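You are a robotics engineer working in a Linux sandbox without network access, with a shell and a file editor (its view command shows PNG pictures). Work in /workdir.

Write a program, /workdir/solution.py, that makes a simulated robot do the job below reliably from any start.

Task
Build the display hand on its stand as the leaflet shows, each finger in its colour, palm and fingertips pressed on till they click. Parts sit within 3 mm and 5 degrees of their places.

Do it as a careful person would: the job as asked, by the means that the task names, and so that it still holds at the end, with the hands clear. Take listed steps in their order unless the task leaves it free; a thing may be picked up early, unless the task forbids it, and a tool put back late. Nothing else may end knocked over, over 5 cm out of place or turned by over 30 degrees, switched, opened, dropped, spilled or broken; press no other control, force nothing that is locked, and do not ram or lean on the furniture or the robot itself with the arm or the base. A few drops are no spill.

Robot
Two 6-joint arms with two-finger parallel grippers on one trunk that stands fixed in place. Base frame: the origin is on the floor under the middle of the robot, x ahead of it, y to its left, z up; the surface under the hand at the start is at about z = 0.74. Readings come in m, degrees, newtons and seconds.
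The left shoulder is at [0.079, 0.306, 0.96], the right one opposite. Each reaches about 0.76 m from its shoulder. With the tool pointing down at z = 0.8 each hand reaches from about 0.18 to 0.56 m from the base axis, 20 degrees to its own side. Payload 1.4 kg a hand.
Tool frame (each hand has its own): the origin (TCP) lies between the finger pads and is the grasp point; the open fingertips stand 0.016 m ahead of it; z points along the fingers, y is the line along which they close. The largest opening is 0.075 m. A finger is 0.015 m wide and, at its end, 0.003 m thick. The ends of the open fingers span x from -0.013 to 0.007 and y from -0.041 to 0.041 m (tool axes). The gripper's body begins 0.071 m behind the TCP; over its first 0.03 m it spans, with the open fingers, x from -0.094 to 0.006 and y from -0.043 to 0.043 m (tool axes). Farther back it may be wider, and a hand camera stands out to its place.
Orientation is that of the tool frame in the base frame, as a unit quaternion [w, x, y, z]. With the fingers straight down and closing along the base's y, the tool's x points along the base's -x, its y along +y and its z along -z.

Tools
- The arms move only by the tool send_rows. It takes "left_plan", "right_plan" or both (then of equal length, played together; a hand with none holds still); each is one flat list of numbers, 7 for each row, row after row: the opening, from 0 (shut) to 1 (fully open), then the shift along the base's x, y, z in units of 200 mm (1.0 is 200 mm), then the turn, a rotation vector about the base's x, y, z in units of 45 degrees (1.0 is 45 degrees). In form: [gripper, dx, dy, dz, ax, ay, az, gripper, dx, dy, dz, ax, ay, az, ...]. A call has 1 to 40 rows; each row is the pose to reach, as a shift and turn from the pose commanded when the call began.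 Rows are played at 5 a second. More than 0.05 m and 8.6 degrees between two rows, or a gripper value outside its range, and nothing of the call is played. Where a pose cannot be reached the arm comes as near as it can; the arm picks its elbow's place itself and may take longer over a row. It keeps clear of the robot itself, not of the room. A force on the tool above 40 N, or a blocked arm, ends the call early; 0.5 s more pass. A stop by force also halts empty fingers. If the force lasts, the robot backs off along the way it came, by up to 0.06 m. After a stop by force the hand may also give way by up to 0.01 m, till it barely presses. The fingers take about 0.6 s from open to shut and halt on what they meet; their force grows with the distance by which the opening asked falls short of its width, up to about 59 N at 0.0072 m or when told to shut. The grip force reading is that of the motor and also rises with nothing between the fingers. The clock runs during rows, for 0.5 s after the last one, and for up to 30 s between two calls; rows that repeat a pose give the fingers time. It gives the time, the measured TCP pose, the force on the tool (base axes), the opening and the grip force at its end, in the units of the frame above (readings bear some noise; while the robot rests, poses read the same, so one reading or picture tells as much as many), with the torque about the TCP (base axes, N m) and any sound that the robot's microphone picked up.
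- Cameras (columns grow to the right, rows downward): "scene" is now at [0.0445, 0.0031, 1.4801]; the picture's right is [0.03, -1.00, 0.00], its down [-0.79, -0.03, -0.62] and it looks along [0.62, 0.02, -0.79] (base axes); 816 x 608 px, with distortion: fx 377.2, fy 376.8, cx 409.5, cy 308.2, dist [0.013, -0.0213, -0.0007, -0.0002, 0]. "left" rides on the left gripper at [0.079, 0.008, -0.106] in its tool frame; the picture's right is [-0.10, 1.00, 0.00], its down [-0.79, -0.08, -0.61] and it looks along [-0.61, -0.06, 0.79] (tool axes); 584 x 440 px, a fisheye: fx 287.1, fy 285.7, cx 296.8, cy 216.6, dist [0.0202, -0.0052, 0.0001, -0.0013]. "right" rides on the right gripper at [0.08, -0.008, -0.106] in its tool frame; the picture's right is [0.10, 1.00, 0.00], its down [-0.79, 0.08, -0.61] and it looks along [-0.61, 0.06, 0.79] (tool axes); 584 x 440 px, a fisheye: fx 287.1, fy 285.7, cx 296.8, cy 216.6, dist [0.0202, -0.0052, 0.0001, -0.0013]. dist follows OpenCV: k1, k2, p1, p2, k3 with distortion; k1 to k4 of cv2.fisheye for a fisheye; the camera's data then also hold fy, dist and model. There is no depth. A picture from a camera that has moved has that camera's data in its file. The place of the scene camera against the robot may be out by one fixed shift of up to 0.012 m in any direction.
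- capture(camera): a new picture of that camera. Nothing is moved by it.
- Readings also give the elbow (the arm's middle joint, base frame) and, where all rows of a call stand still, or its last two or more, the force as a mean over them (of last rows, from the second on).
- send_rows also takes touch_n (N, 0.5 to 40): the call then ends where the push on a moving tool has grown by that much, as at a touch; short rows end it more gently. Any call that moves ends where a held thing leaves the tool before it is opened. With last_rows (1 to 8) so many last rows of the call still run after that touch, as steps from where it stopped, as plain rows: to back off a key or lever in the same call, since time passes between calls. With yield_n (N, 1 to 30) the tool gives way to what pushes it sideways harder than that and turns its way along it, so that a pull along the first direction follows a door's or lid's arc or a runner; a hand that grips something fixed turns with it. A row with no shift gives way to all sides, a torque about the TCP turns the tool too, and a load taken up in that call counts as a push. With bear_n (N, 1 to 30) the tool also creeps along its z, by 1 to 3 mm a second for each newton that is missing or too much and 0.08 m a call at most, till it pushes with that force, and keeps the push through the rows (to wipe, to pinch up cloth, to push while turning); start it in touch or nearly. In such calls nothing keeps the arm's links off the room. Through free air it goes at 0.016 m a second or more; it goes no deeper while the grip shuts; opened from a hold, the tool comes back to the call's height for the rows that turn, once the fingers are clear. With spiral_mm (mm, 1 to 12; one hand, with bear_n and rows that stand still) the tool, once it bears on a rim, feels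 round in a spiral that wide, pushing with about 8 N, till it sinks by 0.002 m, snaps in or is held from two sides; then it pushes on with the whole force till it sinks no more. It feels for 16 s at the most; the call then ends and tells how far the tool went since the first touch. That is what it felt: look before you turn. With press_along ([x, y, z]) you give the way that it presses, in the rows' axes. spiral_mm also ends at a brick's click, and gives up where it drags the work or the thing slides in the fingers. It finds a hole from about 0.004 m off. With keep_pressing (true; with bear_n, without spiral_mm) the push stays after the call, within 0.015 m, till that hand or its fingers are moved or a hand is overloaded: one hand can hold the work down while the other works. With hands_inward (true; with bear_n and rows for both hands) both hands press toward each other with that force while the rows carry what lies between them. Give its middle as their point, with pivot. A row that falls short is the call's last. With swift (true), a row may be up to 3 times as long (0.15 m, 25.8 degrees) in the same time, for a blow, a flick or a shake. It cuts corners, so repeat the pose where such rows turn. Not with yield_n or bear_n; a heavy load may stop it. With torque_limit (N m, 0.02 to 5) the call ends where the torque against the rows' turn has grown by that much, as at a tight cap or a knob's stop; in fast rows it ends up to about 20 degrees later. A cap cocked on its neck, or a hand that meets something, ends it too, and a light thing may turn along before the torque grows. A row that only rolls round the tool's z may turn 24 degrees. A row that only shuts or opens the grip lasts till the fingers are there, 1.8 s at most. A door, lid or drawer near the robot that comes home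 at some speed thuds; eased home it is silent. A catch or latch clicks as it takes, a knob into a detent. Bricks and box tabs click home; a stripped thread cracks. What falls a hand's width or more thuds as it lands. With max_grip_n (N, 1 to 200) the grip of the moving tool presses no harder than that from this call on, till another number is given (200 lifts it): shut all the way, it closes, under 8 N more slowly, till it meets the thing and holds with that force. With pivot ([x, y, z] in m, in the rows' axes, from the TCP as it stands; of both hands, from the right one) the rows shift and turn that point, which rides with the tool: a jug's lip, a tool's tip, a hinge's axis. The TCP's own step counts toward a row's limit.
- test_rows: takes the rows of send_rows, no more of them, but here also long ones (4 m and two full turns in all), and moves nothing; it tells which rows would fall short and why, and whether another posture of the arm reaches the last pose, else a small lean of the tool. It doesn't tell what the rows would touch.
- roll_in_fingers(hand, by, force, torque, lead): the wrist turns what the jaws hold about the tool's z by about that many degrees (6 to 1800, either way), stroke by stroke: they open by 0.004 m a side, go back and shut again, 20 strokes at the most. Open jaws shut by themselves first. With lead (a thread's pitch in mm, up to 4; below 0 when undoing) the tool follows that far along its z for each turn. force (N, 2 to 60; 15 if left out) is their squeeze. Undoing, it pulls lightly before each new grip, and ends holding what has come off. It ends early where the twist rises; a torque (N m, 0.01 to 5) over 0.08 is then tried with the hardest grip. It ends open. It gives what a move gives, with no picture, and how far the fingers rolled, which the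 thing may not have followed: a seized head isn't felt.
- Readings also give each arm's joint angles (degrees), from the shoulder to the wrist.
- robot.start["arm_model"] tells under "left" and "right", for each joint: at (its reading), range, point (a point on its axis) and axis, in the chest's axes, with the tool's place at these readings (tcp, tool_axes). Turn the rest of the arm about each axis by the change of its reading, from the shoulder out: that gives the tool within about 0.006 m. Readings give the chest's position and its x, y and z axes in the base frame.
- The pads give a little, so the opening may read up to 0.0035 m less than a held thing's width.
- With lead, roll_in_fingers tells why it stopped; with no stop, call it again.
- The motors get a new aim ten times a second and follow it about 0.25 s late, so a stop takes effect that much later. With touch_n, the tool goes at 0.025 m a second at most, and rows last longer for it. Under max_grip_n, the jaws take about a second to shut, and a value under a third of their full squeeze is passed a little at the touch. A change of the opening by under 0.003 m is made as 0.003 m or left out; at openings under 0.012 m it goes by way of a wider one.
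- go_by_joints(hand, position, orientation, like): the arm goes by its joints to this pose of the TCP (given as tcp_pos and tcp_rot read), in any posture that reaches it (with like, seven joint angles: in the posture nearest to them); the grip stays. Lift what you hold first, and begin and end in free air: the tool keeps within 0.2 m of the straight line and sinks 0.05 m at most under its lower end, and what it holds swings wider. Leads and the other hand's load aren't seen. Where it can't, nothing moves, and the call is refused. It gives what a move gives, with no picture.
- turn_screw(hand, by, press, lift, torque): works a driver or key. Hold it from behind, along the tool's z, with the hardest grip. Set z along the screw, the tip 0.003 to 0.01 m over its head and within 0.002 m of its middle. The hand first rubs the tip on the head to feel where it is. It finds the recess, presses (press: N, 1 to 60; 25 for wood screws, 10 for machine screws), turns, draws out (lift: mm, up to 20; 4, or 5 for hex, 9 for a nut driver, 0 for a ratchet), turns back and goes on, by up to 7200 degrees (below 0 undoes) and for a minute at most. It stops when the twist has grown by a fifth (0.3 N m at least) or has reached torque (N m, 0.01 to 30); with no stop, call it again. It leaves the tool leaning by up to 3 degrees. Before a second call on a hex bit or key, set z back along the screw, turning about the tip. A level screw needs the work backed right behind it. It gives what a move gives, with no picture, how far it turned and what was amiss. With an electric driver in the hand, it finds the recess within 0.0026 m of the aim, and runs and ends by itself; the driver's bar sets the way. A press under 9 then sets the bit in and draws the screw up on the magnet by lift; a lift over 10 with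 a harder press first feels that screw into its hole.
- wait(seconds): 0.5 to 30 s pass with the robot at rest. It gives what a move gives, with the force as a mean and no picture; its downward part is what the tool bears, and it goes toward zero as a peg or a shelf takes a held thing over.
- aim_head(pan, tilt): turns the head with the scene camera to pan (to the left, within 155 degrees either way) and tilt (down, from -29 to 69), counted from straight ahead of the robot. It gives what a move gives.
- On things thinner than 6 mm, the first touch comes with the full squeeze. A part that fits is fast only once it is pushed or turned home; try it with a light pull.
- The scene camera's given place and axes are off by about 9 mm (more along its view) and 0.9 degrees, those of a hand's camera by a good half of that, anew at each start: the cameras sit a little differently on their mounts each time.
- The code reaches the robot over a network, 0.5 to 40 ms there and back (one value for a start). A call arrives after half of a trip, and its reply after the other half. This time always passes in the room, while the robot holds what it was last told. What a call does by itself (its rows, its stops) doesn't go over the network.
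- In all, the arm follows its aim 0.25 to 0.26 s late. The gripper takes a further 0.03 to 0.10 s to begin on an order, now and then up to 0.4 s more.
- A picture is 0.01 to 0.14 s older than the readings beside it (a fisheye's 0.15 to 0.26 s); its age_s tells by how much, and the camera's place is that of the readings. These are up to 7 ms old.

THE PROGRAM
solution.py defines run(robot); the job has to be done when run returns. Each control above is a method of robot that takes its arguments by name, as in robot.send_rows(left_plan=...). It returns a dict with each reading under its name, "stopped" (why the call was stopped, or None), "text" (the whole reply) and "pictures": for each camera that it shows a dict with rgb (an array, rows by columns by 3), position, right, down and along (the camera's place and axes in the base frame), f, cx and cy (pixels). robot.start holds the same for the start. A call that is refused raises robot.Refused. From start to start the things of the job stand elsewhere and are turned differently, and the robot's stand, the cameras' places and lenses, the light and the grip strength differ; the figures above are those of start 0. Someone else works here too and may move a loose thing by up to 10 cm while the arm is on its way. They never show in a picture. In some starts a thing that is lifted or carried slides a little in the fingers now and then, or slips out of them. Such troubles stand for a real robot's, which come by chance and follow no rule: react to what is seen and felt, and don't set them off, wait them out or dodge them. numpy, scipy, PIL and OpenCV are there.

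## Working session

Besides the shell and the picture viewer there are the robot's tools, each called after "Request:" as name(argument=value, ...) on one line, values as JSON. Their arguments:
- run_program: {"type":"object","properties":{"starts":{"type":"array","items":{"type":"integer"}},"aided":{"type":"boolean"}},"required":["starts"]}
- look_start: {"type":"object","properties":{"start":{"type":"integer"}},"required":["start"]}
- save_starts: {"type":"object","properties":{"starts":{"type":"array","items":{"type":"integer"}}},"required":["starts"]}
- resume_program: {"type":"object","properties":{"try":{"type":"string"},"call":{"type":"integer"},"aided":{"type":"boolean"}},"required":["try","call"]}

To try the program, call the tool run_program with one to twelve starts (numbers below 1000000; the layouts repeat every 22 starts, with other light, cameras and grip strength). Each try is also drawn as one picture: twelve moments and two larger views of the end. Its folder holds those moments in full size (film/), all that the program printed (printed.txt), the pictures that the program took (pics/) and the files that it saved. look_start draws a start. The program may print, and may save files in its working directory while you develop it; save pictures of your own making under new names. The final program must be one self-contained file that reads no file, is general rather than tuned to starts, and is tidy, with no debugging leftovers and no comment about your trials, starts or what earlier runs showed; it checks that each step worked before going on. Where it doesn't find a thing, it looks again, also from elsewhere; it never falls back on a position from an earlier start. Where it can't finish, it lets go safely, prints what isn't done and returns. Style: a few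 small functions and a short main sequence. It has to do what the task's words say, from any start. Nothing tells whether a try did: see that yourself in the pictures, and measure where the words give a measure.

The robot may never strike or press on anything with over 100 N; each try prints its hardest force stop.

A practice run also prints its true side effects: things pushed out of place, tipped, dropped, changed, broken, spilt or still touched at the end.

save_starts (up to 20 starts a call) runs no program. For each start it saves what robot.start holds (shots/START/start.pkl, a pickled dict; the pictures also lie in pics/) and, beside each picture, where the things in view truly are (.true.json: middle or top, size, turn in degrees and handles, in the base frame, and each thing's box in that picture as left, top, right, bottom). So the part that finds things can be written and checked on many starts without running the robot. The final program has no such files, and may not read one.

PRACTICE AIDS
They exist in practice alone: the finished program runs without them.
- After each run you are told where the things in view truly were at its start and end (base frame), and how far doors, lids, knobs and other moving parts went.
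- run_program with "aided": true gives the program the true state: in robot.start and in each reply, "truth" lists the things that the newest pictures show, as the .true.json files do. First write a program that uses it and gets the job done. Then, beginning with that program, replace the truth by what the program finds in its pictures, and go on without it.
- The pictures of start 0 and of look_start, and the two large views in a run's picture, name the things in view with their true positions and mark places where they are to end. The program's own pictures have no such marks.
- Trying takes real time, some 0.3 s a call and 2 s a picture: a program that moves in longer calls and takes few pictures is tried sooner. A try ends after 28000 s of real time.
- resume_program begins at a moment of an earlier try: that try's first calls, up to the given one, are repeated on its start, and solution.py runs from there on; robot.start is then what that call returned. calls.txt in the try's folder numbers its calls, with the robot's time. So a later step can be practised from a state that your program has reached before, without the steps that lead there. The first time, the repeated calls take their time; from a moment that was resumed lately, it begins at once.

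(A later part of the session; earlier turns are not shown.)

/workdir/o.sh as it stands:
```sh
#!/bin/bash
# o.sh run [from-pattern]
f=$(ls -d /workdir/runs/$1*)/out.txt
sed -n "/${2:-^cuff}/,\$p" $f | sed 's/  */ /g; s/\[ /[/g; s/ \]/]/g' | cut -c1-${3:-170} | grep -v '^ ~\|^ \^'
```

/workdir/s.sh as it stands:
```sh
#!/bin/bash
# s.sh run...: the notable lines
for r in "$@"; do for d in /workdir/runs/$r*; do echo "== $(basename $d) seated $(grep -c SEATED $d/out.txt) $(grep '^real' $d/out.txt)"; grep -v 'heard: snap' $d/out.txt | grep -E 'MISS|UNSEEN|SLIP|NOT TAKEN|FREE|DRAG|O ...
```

Request:
run_program(starts=[3,7,14,4,21,9,10,11,12,13], aided=true)

```text
start 3: the program ran to its end; ended at 772 s after 450 calls; force stops 0; side effects: none; picture: runs/023_start3/film.png
truly, at the start (base frame, m): hand stand middle [0.433, 0.188, 0.777], turned -25.0 degrees; cuff middle [0.264, 0.237, 0.752], turned -35.0 degrees; wrist ring middle [0.342, -0.098, 0.747], turned 42.0 degrees; long finger segment middle [0.34, 0.045, 0.757], turned -154.0 degrees; long finger segment middle [0.25, -0.271, 0.755], turned 179.0 degrees; short finger segment middle [0.391, 0.301, 0.749], turned 57.0 degrees; long finger segment middle [0.44, -0.08, 0.758], turned -81.0 degrees; short finger segment middle [0.303, 0.362, 0.751], turned -162.0 degrees; long finger segment middle [0.559, 0.306, 0.756], turned -63.0 degrees; short finger segment middle [0.395, -0.05, 0.749], turned 78.0 degrees; long finger segment middle [0.389, -0.273, 0.752], turned 51.0 degrees; short finger segment middle [0.535, 0.349, 0.747], turned -161.0 degrees; palm middle [0.478, -0.182, 0.809], turned -123.0 degrees; fingertip middle [0.474, 0.043, 0.749], turned -61.0 degrees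; fingertip middle [0.336, -0.211, 0.749], turned 32.0 degrees; fingertip middle [0.238, 0.114, 0.749], turned -122.0 degrees
truly, at the end (base frame, m): hand stand middle [0.433, 0.188, 0.777], turned -25.0 degrees; cuff middle [0.433, 0.188, 0.766], turned 18.0 degrees; wrist ring middle [0.433, 0.188, 0.785], turned -14.0 degrees; long finger segment middle [0.378, 0.214, 0.846], turned -137.0 degrees; long finger segment middle [0.401, 0.203, 0.878], turned -69.0 degrees; short finger segment middle [0.4, 0.203, 0.903], turned 35.0 degrees; long finger segment middle [0.422, 0.193, 0.881], turned -44.0 degrees; short finger segment middle [0.422, 0.193, 0.91], turned 133.0 degrees; long finger segment middle [0.444, 0.183, 0.879], turned -72.0 degrees; short finger segment middle [0.444, 0.183, 0.904], turned 97.0 degrees; long finger segment middle [0.466, 0.173, 0.875], turned 84.0 degrees; short finger segment middle [0.466, 0.173, 0.895], turned 178.0 degrees; palm middle [0.422, 0.193, 0.862], turned -25.0 degrees; fingertip middle [0.423, 0.193, 0.931], turned -129.0 degrees; fingertip middle [0.378, 0.214, 0.873], turned -176.0 degrees; fingertip middle [0.444, 0.183, 0.925], turned 156.0 degrees

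start 7: the program ran to its end; ended at 1008 s after 618 calls; force stops 0; side effects: none; picture: runs/023_start7/film.png
truly, at the start (base frame, m): hand stand middle [0.464, 0.005, 0.777], turned 106.0 degrees; cuff middle [0.326, 0.224, 0.752], turned -119.0 degrees; wrist ring middle [0.337, -0.211, 0.747], turned -117.0 degrees; long finger segment middle [0.511, 0.224, 0.757], turned 177.0 degrees; long finger segment middle [0.5, -0.272, 0.755], turned -32.0 degrees; short finger segment middle [0.254, -0.138, 0.749], turned -162.0 degrees; long finger segment middle [0.223, 0.086, 0.758], turned -35.0 degrees; short finger segment middle [0.352, 0.036, 0.751], turned 167.0 degrees; long finger segment middle [0.403, 0.373, 0.756], turned 22.0 degrees; short finger segment middle [0.325, -0.404, 0.749], turned -18.0 degrees; long finger segment middle [0.353, -0.031, 0.752], turned 164.0 degrees; short finger segment middle [0.248, 0.003, 0.747], turned -97.0 degrees; palm middle [0.592, -0.161, 0.809], turned -93.0 degrees; fingertip middle [0.273, 0.293, 0.749], turned -75.0 degrees; fingertip middle [0.198, -0.099, 0.749], turned 150.0 degrees; fingertip middle [0.466, 0.192, 0.749], turned -159.0 degrees
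truly, at the end (base frame, m): hand stand middle [0.461, 0.002, 0.777], turned 102.0 degrees; cuff middle [0.461, 0.002, 0.766], turned -47.0 degrees; wrist ring middle [0.461, 0.003, 0.785], turned -118.0 degrees; long finger segment middle [0.448, 0.062, 0.846], turned 146.0 degrees; long finger segment middle [0.453, 0.037, 0.878], turned -1.0 degrees; short finger segment middle [0.453, 0.037, 0.903], turned -133.0 degrees; long finger segment middle [0.459, 0.014, 0.881], turned -116.0 degrees; short finger segment middle [0.458, 0.014, 0.91], turned 154.0 degrees; long finger segment middle [0.464, -0.009, 0.879], turned -53.0 degrees; short finger segment middle [0.464, -0.009, 0.904], turned 117.0 degrees; long finger segment middle [0.469, -0.033, 0.875], turned 146.0 degrees; short finger segment middle [0.469, -0.033, 0.895], turned -128.0 degrees; palm middle [0.458, 0.014, 0.862], turned -77.0 degrees; fingertip middle [0.448, 0.062, 0.873], turned 133.0 degrees; fingertip middle [0.458, 0.014, 0.931], turned -95.0 degrees; fingertip middle [0.453, 0.037, 0.923], turned 72.0 degrees

start 14: the program ran to its end; ended at 1020 s after 623 calls; force stops 0; side effects: none; picture: runs/023_start14/film.png
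truly, at the start (base frame, m): hand stand middle [0.519, 0.026, 0.777], turned -62.0 degrees; cuff middle [0.426, 0.491, 0.752], turned -55.0 degrees; wrist ring middle [0.671, -0.07, 0.747], turned -73.0 degrees; long finger segment middle [0.383, -0.076, 0.757], turned -33.0 degrees; long finger segment middle [0.424, -0.177, 0.755], turned -166.0 degrees; short finger segment middle [0.496, 0.337, 0.749], turned -90.0 degrees; long finger segment middle [0.384, 0.039, 0.758], turned -78.0 degrees; short finger segment middle [0.582, 0.269, 0.751], turned 47.0 degrees; long finger segment middle [0.441, 0.238, 0.756], turned 83.0 degrees; short finger segment middle [0.443, -0.293, 0.749], turned 163.0 degrees; long finger segment middle [0.663, -0.003, 0.752], turned -54.0 degrees; short finger segment middle [0.519, 0.197, 0.747], turned -109.0 degrees; palm middle [0.646, -0.176, 0.809], turned -102.0 degrees; fingertip middle [0.395, 0.13, 0.749], turned -171.0 degrees; fingertip middle [0.357, -0.15, 0.749], turned -57.0 degrees; fingertip middle [0.548, 0.385, 0.749], turned -115.0 degrees
truly, at the end (base frame, m): hand stand middle [0.52, 0.026, 0.777], turned -62.0 degrees; cuff middle [0.52, 0.026, 0.766], turned -115.0 degrees; wrist ring middle [0.519, 0.026, 0.785], turned -33.0 degrees; long finger segment middle [0.548, -0.028, 0.846], turned 1.0 degrees; long finger segment middle [0.536, -0.005, 0.878], turned -163.0 degrees; short finger segment middle [0.536, -0.006, 0.903], turned -137.0 degrees; long finger segment middle [0.525, 0.016, 0.881], turned -79.0 degrees; short finger segment middle [0.525, 0.016, 0.91], turned 26.0 degrees; long finger segment middle [0.514, 0.037, 0.879], turned 64.0 degrees; short finger segment middle [0.514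, 0.037, 0.904], turned 117.0 degrees; long finger segment middle [0.502, 0.058, 0.875], turned -81.0 degrees; short finger segment middle [0.503, 0.057, 0.895], turned -144.0 degrees; palm middle [0.525, 0.015, 0.862], turned 118.0 degrees; fingertip middle [0.514, 0.037, 0.925], turned 100.0 degrees; fingertip middle [0.503, 0.058, 0.914], turned 161.0 degrees; fingertip middle [0.536, -0.006, 0.922], turned 120.0 degrees

start 4: the program ran to its end; ended at 788 s after 496 calls; force stops 0; side effects: none; picture: runs/023_start4/film.png
truly, at the start (base frame, m): hand stand middle [0.48, 0.046, 0.777], turned -113.0 degrees; cuff middle [0.313, 0.123, 0.752], turned -56.0 degrees; wrist ring middle [0.75, -0.041, 0.747], turned -101.0 degrees; long finger segment middle [0.638, 0.184, 0.757], turned -162.0 degrees; long finger segment middle [0.601, 0.084, 0.755], turned 84.0 degrees; short finger segment middle [0.453, 0.406, 0.749], turned -59.0 degrees; long finger segment middle [0.289, -0.073, 0.758], turned 179.0 degrees; short finger segment middle [0.527, 0.302, 0.751], turned 110.0 degrees; long finger segment middle [0.542, 0.237, 0.756], turned 114.0 degrees; short finger segment middle [0.401, -0.074, 0.749], turned 129.0 degrees; long finger segment middle [0.436, -0.394, 0.752], turned 35.0 degrees; short finger segment middle [0.555, 0.409, 0.747], turned -151.0 degrees; palm middle [0.589, -0.086, 0.809], turned -89.0 degrees; fingertip middle [0.428, 0.231, 0.749], turned 140.0 degrees; fingertip middle [0.443, -0.073, 0.749], turned -5.0 degrees; fingertip middle [0.334, 0.422, 0.749], turned 168.0 degrees
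truly, at the end (base frame, m): hand stand middle [0.48, 0.046, 0.777], turned -113.0 degrees; cuff middle [0.481, 0.047, 0.766], turned -144.0 degrees; wrist ring middle [0.48, 0.046, 0.785], turned -98.0 degrees; long finger segment middle [0.504, 0.103, 0.846], turned 141.0 degrees; long finger segment middle [0.495, 0.08, 0.878], turned 77.0 degrees; short finger segment middle [0.495, 0.08, 0.903], turned -111.0 degrees; long finger segment middle [0.485, 0.057, 0.881], turned -179.0 degrees; short finger segment middle [0.485, 0.057, 0.91], turned 60.0 degrees; long finger segment middle [0.476, 0.035, 0.879], turned 75.0 degrees; short finger segment middle [0.476, 0.035, 0.904], turned 164.0 degrees; long finger segment middle [0.466, 0.013, 0.875], turned 100.0 degrees; short finger segment middle [0.466, 0.013, 0.895], turned 104.0 degrees; palm middle [0.485, 0.058, 0.862], turned -113.0 degrees; fingertip middle [0.485, 0.058, 0.931], turned -97.0 degrees; fingertip middle [0.466, 0.013, 0.913], turned -158.0 degrees; fingertip middle [0.494, 0.08, 0.923], turned 83.0 degrees

start 21: the program ran to its end; ended at 913 s after 576 calls; force stops 0; side effects: none; picture: runs/023_start21/film.png
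truly, at the start (base frame, m): hand stand middle [0.531, 0.026, 0.777], turned -171.0 degrees; cuff middle [0.56, 0.149, 0.752], turned 116.0 degrees; wrist ring middle [0.565, -0.15, 0.747], turned 4.0 degrees; long finger segment middle [0.284, 0.331, 0.757], turned 102.0 degrees; long finger segment middle [0.366, 0.108, 0.755], turned -26.0 degrees; short finger segment middle [0.418, 0.22, 0.749], turned -70.0 degrees; long finger segment middle [0.605, -0.285, 0.758], turned -138.0 degrees; short finger segment middle [0.353, 0.442, 0.751], turned -89.0 degrees; long finger segment middle [0.429, -0.195, 0.756], turned -94.0 degrees; short finger segment middle [0.426, -0.302, 0.749], turned 108.0 degrees; long finger segment middle [0.558, -0.064, 0.752], turned -76.0 degrees; short finger segment middle [0.29, 0.103, 0.747], turned 79.0 degrees; palm middle [0.664, -0.163, 0.809], turned -75.0 degrees; fingertip middle [0.541, 0.317, 0.749], turned -26.0 degrees; fingertip middle [0.713, -0.065, 0.749], turned 33.0 degrees; fingertip middle [0.342, 0.324, 0.749], turned -8.0 degrees
truly, at the end (base frame, m): hand stand middle [0.531, 0.026, 0.777], turned -171.0 degrees; cuff middle [0.531, 0.027, 0.766], turned 107.0 degrees; wrist ring middle [0.531, 0.027, 0.785], turned 17.0 degrees; long finger segment middle [0.471, 0.017, 0.846], turned 20.0 degrees; long finger segment middle [0.496, 0.021, 0.878], turned -17.0 degrees; short finger segment middle [0.496, 0.02, 0.903], turned -77.0 degrees; long finger segment middle [0.519, 0.025, 0.881], turned -108.0 degrees; short finger segment middle [0.519, 0.024, 0.91], turned -136.0 degrees; long finger segment middle [0.543, 0.028, 0.879], turned -57.0 degrees; short finger segment middle [0.543,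 0.028, 0.904], turned 149.0 degrees; long finger segment middle [0.567, 0.032, 0.875], turned -100.0 degrees; short finger segment middle [0.566, 0.032, 0.895], turned 18.0 degrees; palm middle [0.519, 0.024, 0.862], turned 9.0 degrees; fingertip middle [0.543, 0.028, 0.924], turned -171.0 degrees; fingertip middle [0.519, 0.024, 0.932], turned 114.0 degrees; fingertip middle [0.567, 0.032, 0.914], turned -99.0 degrees

start 9: the program ran to its end; ended at 651 s after 437 calls; force stops 0; side effects: none; picture: runs/023_start9/film.png
truly, at the start (base frame, m): hand stand middle [0.388, 0.265, 0.777], turned 94.0 degrees; cuff middle [0.397, 0.121, 0.752], turned -104.0 degrees; wrist ring middle [0.31, -0.087, 0.747], turned -65.0 degrees; long finger segment middle [0.592, 0.397, 0.757], turned 62.0 degrees; long finger segment middle [0.561, -0.168, 0.755], turned 108.0 degrees; short finger segment middle [0.409, 0.507, 0.749], turned 36.0 degrees; long finger segment middle [0.551, -0.102, 0.758], turned 93.0 degrees; short finger segment middle [0.546, 0.322, 0.751], turned 59.0 degrees; long finger segment middle [0.623, 0.23, 0.756], turned -166.0 degrees; short finger segment middle [0.448, -0.121, 0.749], turned -61.0 degrees; long finger segment middle [0.319, 0.002, 0.752], turned 15.0 degrees; short finger segment middle [0.246, 0.364, 0.747], turned 81.0 degrees; palm middle [0.548, 0.076, 0.809], turned -97.0 degrees; fingertip middle [0.302, 0.144, 0.749], turned 156.0 degrees; fingertip middle [0.314, -0.165, 0.749], turned 48.0 degrees; fingertip middle [0.487, 0.494, 0.749], turned -8.0 degrees
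truly, at the end (base frame, m): hand stand middle [0.388, 0.265, 0.777], turned 94.0 degrees; cuff middle [0.387, 0.264, 0.766], turned -82.0 degrees; wrist ring middle [0.388, 0.264, 0.785], turned 11.0 degrees; long finger segment middle [0.382, 0.326, 0.846], turned 9.0 degrees; long finger segment middle [0.385, 0.301, 0.878], turned 132.0 degrees; short finger segment middle [0.385, 0.301, 0.903], turned -80.0 degrees; long finger segment middle [0.387, 0.277, 0.881], turned 85.0 degrees; short finger segment middle [0.387, 0.276, 0.91], turned 36.0 degrees; long finger segment middle [0.388, 0.252, 0.879], turned -88.0 degrees; short finger segment middle [0.388, 0.253, 0.904], turned -73.0 degrees; long finger segment middle [0.391, 0.229, 0.875], turned -1.0 degrees; short finger segment middle [0.39, 0.229, 0.895], turned -79.0 degrees; palm middle [0.387, 0.277, 0.862], turned -86.0 degrees; fingertip middle [0.384, 0.3, 0.923], turned 123.0 degrees; fingertip middle [0.39, 0.229, 0.913], turned -115.0 degrees; fingertip middle [0.387, 0.277, 0.931], turned -72.0 degrees

start 10: the program ran to its end; ended at 1377 s after 855 calls; force stops 0; side effects: none; picture: runs/023_start10/film.png
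truly, at the start (base frame, m): hand stand middle [0.468, -0.011, 0.777], turned 16.0 degrees; cuff middle [0.598, 0.429, 0.752], turned 179.0 degrees; wrist ring middle [0.564, 0.167, 0.747], turned 39.0 degrees; long finger segment middle [0.443, 0.57, 0.757], turned 80.0 degrees; long finger segment middle [0.657, -0.127, 0.755], turned -89.0 degrees; short finger segment middle [0.53, 0.307, 0.749], turned 76.0 degrees; long finger segment middle [0.438, 0.133, 0.758], turned 160.0 degrees; short finger segment middle [0.358, 0.462, 0.751], turned 145.0 degrees; long finger segment middle [0.422, 0.436, 0.756], turned -11.0 degrees; short finger segment middle [0.286, 0.098, 0.749], turned 114.0 degrees; long finger segment middle [0.679, 0.029, 0.752], turned -161.0 degrees; short finger segment middle [0.422, 0.365, 0.747], turned 153.0 degrees; palm middle [0.6, -0.073, 0.809], turned -96.0 degrees; fingertip middle [0.363, 0.19, 0.749], turned 100.0 degrees; fingertip middle [0.451, 0.179, 0.749], turned 23.0 degrees; fingertip middle [0.401, 0.487, 0.749], turned 164.0 degrees
truly, at the end (base frame, m): hand stand middle [0.454, -0.001, 0.777], turned 29.0 degrees; cuff middle [0.454, -0.001, 0.766], turned 128.0 degrees; wrist ring middle [0.454, -0.001, 0.785], turned 1.0 degrees; long finger segment middle [0.508, 0.029, 0.846], turned 61.0 degrees; long finger segment middle [0.486, 0.017, 0.878], turned -57.0 degrees; short finger segment middle [0.486, 0.016, 0.903], turned 65.0 degrees; long finger segment middle [0.465, 0.005, 0.881], turned 151.0 degrees; short finger segment middle [0.464, 0.005, 0.91], turned 60.0 degrees; long finger segment middle [0.443, -0.006, 0.879], turned -40.0 degrees; short finger segment middle [0.443, -0.007,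 0.904], turned 97.0 degrees; long finger segment middle [0.423, -0.018, 0.875], turned -128.0 degrees; short finger segment middle [0.422, -0.018, 0.895], turned 170.0 degrees; palm middle [0.465, 0.005, 0.862], turned -151.0 degrees; fingertip middle [0.486, 0.016, 0.923], turned -174.0 degrees; fingertip middle [0.444, -0.006, 0.925], turned -157.0 degrees; fingertip middle [0.434, 0.104, 0.748], turned 93.0 degrees
Stopped: the stand can't be found. Not fitted: fingertip.

start 11: the program ran to its end; ended at 995 s after 597 calls; force stops 0; side effects: none; picture: runs/023_start11/film.png
truly, at the start (base frame, m): hand stand middle [0.389, 0.22, 0.777], turned -98.0 degrees; cuff middle [0.569, 0.234, 0.752], turned 6.0 degrees; wrist ring middle [0.373, -0.126, 0.747], turned 110.0 degrees; long finger segment middle [0.505, 0.05, 0.757], turned -94.0 degrees; long finger segment middle [0.233, -0.324, 0.755], turned -29.0 degrees; short finger segment middle [0.311, -0.006, 0.749], turned 89.0 degrees; long finger segment middle [0.542, -0.078, 0.758], turned -144.0 degrees; short finger segment middle [0.302, 0.477, 0.751], turned -155.0 degrees; long finger segment middle [0.257, 0.173, 0.756], turned 85.0 degrees; short finger segment middle [0.385, -0.029, 0.749], turned -141.0 degrees; long finger segment middle [0.264, 0.029, 0.752], turned -178.0 degrees; short finger segment middle [0.562, 0.025, 0.747], turned 123.0 degrees; palm middle [0.597, -0.163, 0.809], turned -85.0 degrees; fingertip middle [0.219, 0.113, 0.749], turned -160.0 degrees; fingertip middle [0.509, -0.217, 0.749], turned 83.0 degrees; fingertip middle [0.498, 0.194, 0.749], turned 116.0 degrees
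truly, at the end (base frame, m): hand stand middle [0.389, 0.22, 0.777], turned -98.0 degrees; cuff middle [0.388, 0.22, 0.766], turned 98.0 degrees; wrist ring middle [0.389, 0.22, 0.785], turned 74.0 degrees; long finger segment middle [0.397, 0.281, 0.846], turned 1.0 degrees; long finger segment middle [0.394, 0.255, 0.878], turned 75.0 degrees; short finger segment middle [0.394, 0.255, 0.903], turned 128.0 degrees; long finger segment middle [0.391, 0.232, 0.881], turned -169.0 degrees; short finger segment middle [0.39, 0.232, 0.91], turned 124.0 degrees; long finger segment middle [0.387, 0.208, 0.879], turned 37.0 degrees; short finger segment middle [0.387, 0.208, 0.904], turned 166.0 degrees; long finger segment middle [0.384, 0.184, 0.875], turned 175.0 degrees; short finger segment middle [0.384, 0.184, 0.895], turned 55.0 degrees; palm middle [0.391, 0.233, 0.862], turned -98.0 degrees; fingertip middle [0.394, 0.256, 0.922], turned -83.0 degrees; fingertip middle [0.387, 0.208, 0.924], turned -100.0 degrees; fingertip middle [0.391, 0.232, 0.931], turned -81.0 degrees

start 12: the program ran to its end; ended at 781 s after 556 calls; force stops 0; side effects: none; picture: runs/023_start12/film.png
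truly, at the start (base frame, m): hand stand middle [0.527, 0.083, 0.777], turned 178.0 degrees; cuff middle [0.417, 0.22, 0.752], turned 95.0 degrees; wrist ring middle [0.332, 0.283, 0.747], turned -110.0 degrees; long finger segment middle [0.43, 0.386, 0.757], turned 48.0 degrees; long finger segment middle [0.401, -0.221, 0.755], turned 42.0 degrees; short finger segment middle [0.245, 0.412, 0.749], turned -99.0 degrees; long finger segment middle [0.356, -0.295, 0.758], turned 45.0 degrees; short finger segment middle [0.475, 0.283, 0.751], turned -75.0 degrees; long finger segment middle [0.319, 0.415, 0.756], turned 67.0 degrees; short finger segment middle [0.588, -0.112, 0.749], turned -96.0 degrees; long finger segment middle [0.476, -0.161, 0.752], turned 103.0 degrees; short finger segment middle [0.405, 0.122, 0.747], turned 87.0 degrees; palm middle [0.473, -0.052, 0.809], turned -64.0 degrees; fingertip middle [0.406, 0.051, 0.749], turned -165.0 degrees; fingertip middle [0.308, -0.178, 0.749], turned 70.0 degrees; fingertip middle [0.293, 0.124, 0.749], turned 125.0 degrees
truly, at the end (base frame, m): hand stand middle [0.527, 0.083, 0.777], turned 178.0 degrees; cuff middle [0.526, 0.083, 0.766], turned 82.0 degrees; wrist ring middle [0.527, 0.083, 0.785], turned -103.0 degrees; long finger segment middle [0.465, 0.085, 0.846], turned 29.0 degrees; long finger segment middle [0.49, 0.084, 0.878], turned 71.0 degrees; short finger segment middle [0.49, 0.084, 0.903], turned 75.0 degrees; long finger segment middle [0.515, 0.084, 0.881], turned 107.0 degrees; short finger segment middle [0.514, 0.084, 0.91], turned -73.0 degrees; long finger segment middle [0.538, 0.083, 0.879], turned -20.0 degrees; short finger segment middle [0.538, 0.083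, 0.904], turned -67.0 degrees; long finger segment middle [0.563, 0.083, 0.875], turned 104.0 degrees; short finger segment middle [0.562, 0.083, 0.895], turned 113.0 degrees; palm middle [0.514, 0.083, 0.862], turned -1.0 degrees; fingertip middle [0.539, 0.083, 0.924], turned 177.0 degrees; fingertip middle [0.465, 0.085, 0.873], turned -135.0 degrees; fingertip middle [0.515, 0.084, 0.931], turned 179.0 degrees

start 13: the program ran to its end; ended at 689 s after 442 calls; force stops 0; side effects: none; picture: runs/023_start13/film.png
truly, at the start (base frame, m): hand stand middle [0.412, -0.108, 0.777], turned -97.0 degrees; cuff middle [0.435, 0.155, 0.752], turned 37.0 degrees; wrist ring middle [0.528, -0.046, 0.747], turned 8.0 degrees; long finger segment middle [0.526, 0.186, 0.757], turned -138.0 degrees; long finger segment middle [0.277, -0.071, 0.755], turned 152.0 degrees; short finger segment middle [0.521, 0.039, 0.749], turned -107.0 degrees; long finger segment middle [0.466, -0.377, 0.758], turned 32.0 degrees; short finger segment middle [0.376, 0.352, 0.751], turned 76.0 degrees; long finger segment middle [0.526, 0.268, 0.756], turned 80.0 degrees; short finger segment middle [0.453, -0.308, 0.749], turned -109.0 degrees; long finger segment middle [0.566, 0.012, 0.752], turned 102.0 degrees; short finger segment middle [0.426, 0.3, 0.747], turned -59.0 degrees; palm middle [0.672, -0.194, 0.809], turned -121.0 degrees; fingertip middle [0.624, 0.086, 0.749], turned 133.0 degrees; fingertip middle [0.363, -0.225, 0.749], turned 136.0 degrees; fingertip middle [0.303, 0.265, 0.749], turned 109.0 degrees
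truly, at the end (base frame, m): hand stand middle [0.412, -0.108, 0.777], turned -97.0 degrees; cuff middle [0.412, -0.108, 0.766], turned 12.0 degrees; wrist ring middle [0.411, -0.108, 0.785], turned -150.0 degrees; long finger segment middle [0.419, -0.046, 0.846], turned 170.0 degrees; long finger segment middle [0.416, -0.072, 0.878], turned 137.0 degrees; short finger segment middle [0.416, -0.072, 0.903], turned -143.0 degrees; long finger segment middle [0.413, -0.096, 0.881], turned 101.0 degrees; short finger segment middle [0.413, -0.096, 0.91], turned 47.0 degrees; long finger segment middle [0.41, -0.12, 0.879], turned -4.0 degrees; short finger segment middle [0.41, -0.12, 0.904], turned -25.0 degrees; long finger segment middle [0.408, -0.143, 0.875], turned 53.0 degrees; short finger segment middle [0.408, -0.144, 0.895], turned -127.0 degrees; palm middle [0.413, -0.095, 0.862], turned -97.0 degrees; fingertip middle [0.413, -0.096, 0.931], turned -9.0 degrees; fingertip middle [0.41, -0.119, 0.925], turned -81.0 degrees; fingertip middle [0.416, -0.072, 0.922], turned 129.0 degrees
```

```bash
cd /workdir; N=22 W=130 ./s.sh 023 | grep -v '^MOVE\|^ NOW [a-z]'
```

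```text
== 023_start10 seated 16 real 1533 in calls 1066 calls 855 looks 234
 MISS (0, 0) [-0.25 0.01 56.96] [0.1, -1.0, 1.7]
 MISS (0, 0) [0.13 -0.58 30.62] [1.1, -1.2, 3.4]
 MISS (0, 0) [-0.24 -0.54 30.38] [0.4, -0.4, 4.1]
 MISS (0, 1.2) [0.82 -0.43 31.6] [3.5, -2.2, 4.2]
 MISS (0, -1.2) [0.6 -0.06 30.15] [-0.4, 1.1, 6.0]
 MISS (1.2, 0) [0.93 0.47 31.67] [1.2, -0.1, 5.5]
 OVERVIEW ['fingertip 5']
 ! 380 stopped in row 14 (right hand): the arm was blocked; the commanded pose is now the measured one []
 MISS (0, 0) [-10.91 7.63 6.13] [-6.2, -5.6, 4.1]
 MISS (0, 0) [-0.91 3.79 10.55] [-0.5, -0.2, 2.3]
 ! 402 stopped in row 14 (right hand): the arm was blocked; the commanded pose is now the measured one []
 MISS (0, 1.2) [3.76 5.71 9.43] [-1.7, -3.5, 2.7]
 ! 423 stopped in row 12 (right hand): the arm was blocked (hand on something outside); the commanded pose is now the measured one
 MISS (0, -1.2) [-6.04 5.73 5.02] [-6.6, -5.4, 4.1]
 ! 442 stopped in row 11 (right hand): the arm was blocked; the commanded pose is now the measured one []
 MISS (1.2, 0) [-5.59 4.03 5.66] [-4.5, -2.4, 3.6]
 ! 463 stopped in row 12 (right hand): the arm was blocked; the commanded pose is now the measured one []
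 MISS (-1.2, 0) [-4.71 4.11 -1.49] [-8.5, -5.4, 7.4]
 ! 484 stopped in row 12 (right hand): the arm was blocked (hand on something outside); the commanded pose is now the measured one
 MISS (0, 0) [-5.25 7.07 1.96] [-2.9, -2.3, 4.3]
 MISS (0, 0) [-0.61 0.94 11.13] [0.9, -1.5, 2.3]
Stopped: the stand can't be found. Not fitted: fingertip.
== 023_start11 seated 17 real 1166 in calls 765 calls 597 looks 170
FREE fingertip 3 [0.22 0.1 0.75] call 20
 MISS (0, 0) [3.53 -0.57 3.3] [-1.3, 0.3, 3.0]
 MISS (0, 0) [1.64 -0.67 9.34] [-1.7, -1.1, 1.1]
 MISS (0, 1.2) [0.42 1.6 9.25] [-1.0, -0.6, 1.4]
 MISS (0, -1.2) [0.74 -2.05 9.49] [-0.1, -0.1, -0.3]
 MISS (1.2, 0) [3. -0.25 3.63] [2.4, 3.7, 0.7]
 MISS (-1.2, 0) [0.41 -0.92 9.22] [0.8, 1.2, 1.3]
 MISS (0, 0) [1.46 -1.23 9.52] [0.8, -0.4, 1.4]
 NOT TAKEN width 0.0158
 MISS (0, 0) [0.36 -0.87 10.43] [3.7, 3.3, 2.3]
 MISS (0, 0) [1.22 0.48 10.38] [-0.9, -2.1, 0.3]
 MISS (0, 1.2) [1.14 0.87 10.14] [-1.2, -0.7, 2.0]
 MISS (0, -1.2) [1.61 -2.48 10.3] [2.3, 3.8, 1.9]
 MISS (1.2, 0) [1.54 0.41 10.5] [1.7, 2.6, 0.6]
 MISS (-1.2, 0) [-0.05 -0.43 10.32] [-1.4, -2.3, 1.1]
 MISS (0, 0) [0.99 -0.58 10.1] [1.3, 1.8, 2.9]
== 023_start12 seated 17 real 759 in calls 517 calls 556 looks 162
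 MISS (0, 0) [0.27 -0.86 42.08] [1.2, -0.2, 3.9]
 MISS (0, 0) [0.07 0.02 41.1] [0.9, -0.2, 4.1]
 MISS (0, 0) [0.11 -1.6 57.27] [-2.9, 2.5, 3.9]
 MISS (0, 0) [0.91 -0.49 65.53] [-1.8, -0.2, 5.4]
 MISS (0, 0) [0.52 -0.48 67.03] [-2.4, 0.2, 5.4]
 MISS (0, 0) [0.02 -0.31 49.01] [-0.9, 0.6, 4.9]
 MISS (0, 0) [-0.4 -0.83 49.57] [-1.1, 1.4, 4.9]
 MISS (0, 1.2) [-0.01 -0.02 48.56] [-2.7, 0.7, 6.7]
 MISS (0, -1.2) [1.19 -2.64 49.69] [1.2, -1.2, 7.4]
 MISS (1.2, 0) [1.26 -0.82 49.8] [1.6, -1.1, 6.8]
 MISS (-1.2, 0) [0.21 -0.73 49.69] [1.8, 0.3, 7.1]
 MISS (0, 0) [1.06 -1.13 49.45] [-2.0, 0.4, 7.3]
 MISS (0, 0) [0.35 0.21 48.76] [-7.4, -6.1, 4.0]
 MISS (0, 0) [-0.19 0.21 49.2] [0.8, 0.7, 4.0]
 MISS (0, 1.2) [0.1 0.7 48.47] [-4.9, -3.3, 4.4]
 MISS (0, -1.2) [0.68 -0.46 49.21] [0.3, 1.3, 6.8]
 MISS (1.2, 0) [5.49 3.56 51.45] [2.2, 1.6, 2.4]
== 023_start13 seated 17 real 696 in calls 418 calls 442 looks 131
 MISS (0, 0) [0.73 0.41 59.56] [-3.5, 3.3, 1.1]
 MISS (0, 0) [0.5 -1.29 26.02] [-0.9, 1.7, 5.0]
== 023_start14 seated 17 real 1026 in calls 609 calls 623 looks 172
 NOT TAKEN width 0
 OVERVIEW ['palm']
FREE wrist ring [0.69 -0.08 0.75] call 62
 NOT TAKEN width 0.0525
FREE wrist ring [0.69 -0.08 0.75] call 75
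 MISS (0, 0) [1.85 1.03 42.47] [-4.7, -1.1, 0.9]
 MISS (0, 0) [0.51 -1.1 58.04] [1.6, -0.2, 3.2]
 MISS (0, 0) [0.42 0.6 30.9] [2.1, -0.3, 3.3]
 MISS (0, 0) [0.59 -0.54 30.54] [1.2, -0.4, 3.4]
 MISS (0, 1.2) [2.62 3.25 33.04] [4.7, -2.3, 5.2]
 MISS (0, -1.2) [0.23 -0.26 30.63] [5.9, -1.8, 3.6]
 MISS (1.2, 0) [0.2 0.05 30.36] [1.3, 0.0, 3.2]
 MISS (-1.2, 0) [0.67 -0.54 30.66] [-3.7, 2.1, 0.9]
 MISS (0, 0) [-0.28 1.42 31.12] [1.5, 0.3, 3.4]
== 023_start21 seated 17 real 1046 in calls 613 calls 576 looks 168
FREE fingertip 3 [0.72 -0.06 0.75] call 20
 OVERVIEW ['fingertip 3']
FREE fingertip 3 [0.72 -0.06 0.75] call 37
DRAG fingertip 3 right [0.72 -0.06 0.75] call 37
 NOW [0.7 -0.05 0.75] False
 MISS (0, 0) [0.42 -0.13 55.23] [-2.2, 0.6, 1.4]
 NOT TAKEN width 0.0198
 MISS (0, 0) [-0.02 0.46 49.85] [0.4, 0.6, 4.0]
 MISS (0, 0) [1.53 1.03 51.34] [1.5, 3.0, 4.8]
 MISS (0, 1.2) [1.29 0.74 50.75] [-0.8, 1.1, 5.6]
 MISS (0, -1.2) [0.7 -0.22 49.57] [-0.9, -0.7, 4.8]
 MISS (1.2, 0) [0.96 0.65 50.09] [-5.5, -4.3, 1.9]
 MISS (0, 0) [0.06 -1.23 26.28] [-4.8, 4.3, 0.2]
 MISS (0, 0) [0.54 -0.68 26.69] [-0.2, -0.1, 5.8]
 MISS (0, 1.2) [0.31 -0.67 26.66] [2.0, -1.6, 4.3]
 MISS (0, -1.2) [0.22 -0.12 26.55] [0.2, -0.8, 4.7]
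 MISS (1.2, 0) [0.98 -0.87 27.67] [2.9, -2.9, 4.4]
 MISS (0, 0) [0.28 -0.39 31.62] [0.6, -0.6, 4.0]
 MISS (0, 0) [1.27 0.34 33.25] [3.6, -2.1, 4.6]
== 023_start3 seated 17 real 861 in calls 442 calls 450 looks 133
 NOT TAKEN width 0.0163
== 023_start4 seated 17 real 853 in calls 471 calls 496 looks 143
FREE wrist ring [0.75 -0.04 0.75] call 56
FREE wrist ring [0.75 -0.04 0.75] call 70
DRAG wrist ring right [0.75 -0.04 0.75] call 70
 NOW [0.75 -0.04 0.75] False
FREE wrist ring [0.75 -0.04 0.75] call 76
DRAG wrist ring right [0.75 -0.04 0.75] call 76
 NOW [0.69 -0.04 0.75] False
 MISS (0, 0) [0.7 -0.58 57.99] [5.4, -0.7, 4.5]
 MISS (0, 0) [1.25 -1.44 67.12] [2.4, -0.4, 4.9]
 NOT TAKEN width 0.0165
== 023_start7 seated 18 real 1207 in calls 854 calls 618 looks 170
FREE fingertip 5 [0.21 -0.1 0.75] call 20
DRAG fingertip 5 left [0.21 -0.1 0.75] call 20
 NOW [0.25 -0.09 0.75] False
 ! 145 None ['the left forearm leant on something, up to 20 N']
 ! 147 None ['the left forearm leant on something, up to 33 N']
 ! 148 stopped in row 2 (left hand): the arm was blocked (forearm on something outside); the commanded pose is now the measured on
 ! 149 None ['the left forearm leant on something, up to 24 N']
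 ! 150 None ['the left forearm leant on something, up to 38 N']
 ! 151 None ['the left forearm leant on something, up to 38 N']
 ! 152 None ['the left forearm leant on something, up to 37 N']
 NOT TAKEN width 0.0194
 MISS (0, 0) [-0.66 0.62 23.55] [-1.1, -2.7, 6.9]
 MISS (0, 0) [-0.29 0.33 24.02] [0.8, 0.2, 3.9]
 MISS (0, 1.2) [-0.69 0.64 24.8] [0.5, -2.0, 4.0]
 MISS (0, 0) [-1.07 0.69 1.63] [-3.1, 1.0, 1.7]
 MISS (0, 0) [-1.24 -2.38 9.75] [-6.1, -0.3, 1.8]
 MISS (0, 0) [-0.59 -2.88 9.07] [1.1, -3.7, 1.5]
 MISS (0, 1.2) [-0.42 -0.55 6.92] [2.0, 0.2, 0.8]
 MISS (0, -1.2) [-1.17 0.26 3.7] [5.4, 0.3, 0.4]
 MISS (1.2, 0) [-0.39 1.61 2.8] [3.7, 2.7, 0.0]
 MISS (-1.2, 0) [-0.16 1.98 2.8] [7.2, 0.6, -0.3]
== 023_start9 seated 17 real 717 in calls 424 calls 437 looks 129
 NOT TAKEN width 0.052
 NOT TAKEN width 0.052
 NOT TAKEN width 0.0165
```

```bash
cd /workdir && ./o.sh 023_start12 'MOVE long orange' 150 | grep -v '^ look.*[0-9]$' | sed -n 1,75p; for s in 3 4 5 6 7 8 14 21; do echo -n "$s:$(grep -c MISS runs/021_start$s/out.txt) "; done
```

```text
MOVE long orange segment l20 seat -62 cost 0.0 0.2 h 0 from [0.42 0.39] call 117
 took width 0.0196
 look 38 call 126 l 6 min 0.58 d 0.6 0.07 held 0.90 d[-0.28 -0.3 0.36] [0.56 -0.06 -0.18]
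 look 39 call 128 l 6 min 0.66 d 0.5 0.13 held 0.86 d[-0.04 -0.01 -0.03] [0.14 -0.6 -0.04]
 look 40 call 130 l 6 min 0.57 d 0.2 0.02 held 0.87 d[0.01 -0.02 -0.02] [0.12 -0.01 0.04]
 dip [0.24 -0.63 -2.6]
 MISS (0, 0) [0.27 -0.86 42.08] [1.2, -0.2, 3.9]
 look 41 call 134 l 6 min 0.57 d 0.3 0.05 held 0.86 d[-0.01 0.02 0.05] [-0.03 0.07 0.11]
 look 42 call 136 l 6 min 0.56 d 0.5 0.10 held 0.86 d[-0.07 -0. 0.1] [0.04 0.08 0.11]
 dip [-0.18 -0.23 -3.89]
 MISS (0, 0) [0.07 0.02 41.1] [0.9, -0.2, 4.1]
 look 43 call 140 l 6 min 0.58 d 0.3 0.09 held 0.88 d[-0.04 0.02 0.11] [-0.05 0.19 0.13]
 look 44 call 142 l 6 min 0.65 d 0.2 0.01 held 0.92 d[-0. 0.01 -0.] [-0.04 -0.01 0.]
 dip [-0.49 1.22 -6.21]
 in (0, 1.2) [0.1 0.29 -0.68] [0.2, -0.8, 2.3]
 SEATED long orange segment [0.03 0. 0.05] call 148
 true long orange segment [465. 85. 846.] yaw 29.0 tilt 0 z [829. 863.] | est-true [-10.02 4.47 0.25] tilt 1.1
MOVE long red segment l40 seat -36 cost 0.1 0.2 h 0 from [0.39 -0.22] call 148
 took width 0.0196
 look 48 call 157 l 7 min 0.59 d 0.3 0.05 held 0.59 d[-0.93 -0.26 0.39] [0.56 -1.62 -0.44]
 look 49 call 159 l 7 min 0.68 d 0.3 0.08 held 0.68 d[-0.08 -0.03 0.16] [0.05 0.02 -0.07]
 look 50 call 161 l 7 min 0.64 d 0.4 0.08 held 0.64 d[-0.05 -0.03 0.09] [0.03 -0.05 -0.06]
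 dip [0.47 -0.94 -2.32]
 MISS (0, 0) [0.11 -1.6 57.27] [-2.9, 2.5, 3.9]
 look 51 call 165 l 7 min 0.66 d 1.4 0.26 held 0.66 d[0. -0.03 0.01] [0.02 0.18 -0.09]
 look 52 call 167 l 7 min 0.63 d 1.1 0.23 held 0.63 d[-0.02 -0.03 -0.01] [0.05 -0.17 -0.04]
 look 53 call 170 l 7 min 0.65 d 0.3 0.06 held 0.65 d[-0.02 0.01 0.07] [-0.05 0.11 -0.]
 dip [-0.54 -0.21 -6.08]
 in (0, 0) [-0.22 -0.94 0.47] [0.2, 0.6, 3.7]
 SEATED long red segment [-0.13 -0.07 -0.25] call 176
 true long red segment [490. 84. 878.] yaw 70.0 tilt 0 z [863. 894.] | est-true [-8.39 4.77 -0.3] tilt 0.5
MOVE long yellow segment l50 seat -12 cost 0.2 0.4 h 0 from [0.35 -0.29] call 176
 took width 0.0189
 look 57 call 185 l 3 min 0.57 d 0.7 0.11 held 0.57 d[0.26 -0.12 -0.53] [0.24 0.67 -0.11]
 look 58 call 187 l 3 min 0.56 d 2.0 0.42 held 0.56 d[0.07 0.02 -0.01] [0.03 0.36 0.07]
 dip [0.72 0.38 -3.69]
 MISS (0, 0) [0.91 -0.49 65.53] [-1.8, -0.2, 5.4]
 look 59 call 191 l 4 min 0.46 d 0.9 0.20 held 0.65 d[0.46 0.01 -0.87] [-0.01 1.53 -0.01]
 look 60 call 193 l 3 min 0.61 d 0.4 0.08 held 0.61 d[0.14 0. -0.44] [0.01 0.26 -0.05]
 dip [-0.47 -0.26 -1.92]
 MISS (0, 0) [0.52 -0.48 67.03] [-2.4, 0.2, 5.4]
 look 61 call 197 l 3 min 0.64 d 0.7 0.13 held 0.64 d[0.27 0.01 -0.15] [-0.01 0.12 -0.]
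 look 62 call 199 l 3 min 0.66 d 0.7 0.14 held 0.66 d[0.01 -0.01 -0.18] [0.02 0.22 -0.05]
 dip [0.03 0.68 -5.17]
 in (0, 1.2) [0.11 0.11 0.44] [-0.6, 0.7, 3.8]
 SEATED long yellow segment [0. -0. 0.] call 205
 true long yellow segment [515. 83. 881.] yaw 107.0 tilt 0 z [863. 899.] | est-true [-9.38 5.45 -0.41] tilt 0.4
MOVE long green segment l30 seat 12 cost 0.2 0.3 h 7 from [0.31 0.42] call 205
 took width 0.0196
 look 66 call 213 l 6 min 0.71 d 0.9 0.12 held 0.86 d[-0.42 -0.15 0.29] [0.38 -0.49 -0.22]
 look 67 call 215 l 6 min 0.67 d 0.2 0.06 held 0.93 d[-0.25 -0.01 0.52] [-0.05 -0.62 0.02]
 dip [0.11 -0.12 -8.39]
 in (0, 0) [0.37 0.17 5.76] [-3.3, 1.5, -1.0]
 SEATED long green segment [-0.06 -0.17 -0.04] call 221
 true long green segment [538. 82. 879.] yaw -20.0 tilt 0 z [863. 895.] | est-true [-8.39 5.69 -0.71] tilt 0.3
MOVE long purple segment l40 seat 36 cost 0.1 0.3 h 16 from [0.47 -0.16] call 221
 took width 0.0192
 look 71 call 230 l 5 min 0.62 d 0.5 0.10 held 0.62 d[0.14 -0.06 -0.72] [0.27 1.09 -0.23]
 look 72 call 232 l 5 min 0.53 d 0.3 0.07 held 0.53 d[0.14 -0.01 -0.2] [0.16 0.48 -0.11]
 look 73 call 234 l 5 min 0.54 d 0.2 0.04 held 0.54 d[0.05 -0.01 -0.04] [0.11 0.31 -0.1]
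 dip [0.25 0.02 -1.74]
 MISS (0, 0) [0.02 -0.31 49.01] [-0.9, 0.6, 4.9]
 look 74 call 238 l 5 min 0.54 d 2.5 0.37 held 0.54 d[0.06 -0.03 -0.03] [0.13 0.31 -0.14]
 look 75 call 241 l 5 min 0.55 d 2.0 0.35 held 0.55 d[0.1 -0.01 -0.12] [0.03 0.5 -0.]
 look 76 call 243 l 5 min 0.57 d 0.1 0.06 held 0.57 d[0.05 0. -0.] [-0.03 0.13 0.04]
 dip [-0.07 -0.47 -1.29]
 MISS (0, 0) [-0.4 -0.83 49.57] [-1.1, 1.4, 4.9]
 look 77 call 247 l 5 min 0.57 d 0.4 0.05 held 0.57 d[-0.04 0.01 -0.01] [-0.07 -0.87 -0.03]
 look 78 call 249 l 5 min 0.60 d 0.6 0.10 held 0.60 d[-0.05 -0.01 -0.07] [0.04 -0.37 -0.03]
 dip [0.08 0.58 -1.85]
 MISS (0, 1.2) [-0.01 -0.02 48.56] [-2.7, 0.7, 6.7]
 look 79 call 253 l 4 min 0.60 d 0.2 0.03 held 0.60 d[0. -0.01 -0.01] [0.06 -0.22 -0.05]
 look 80 call 256 l 5 min 0.59 d 0.3 0.07 held 0.59 d[0.01 -0.01 -0.04] [-0.01 0.16 -0.02]
 dip [0.12 -1.29 -0.36]
 MISS (0, -1.2) [1.19 -2.64 49.69] [1.2, -1.2, 7.4]
3:15 4:8 5:0 6:6 7:1 8:3 14:1 21:1 
```

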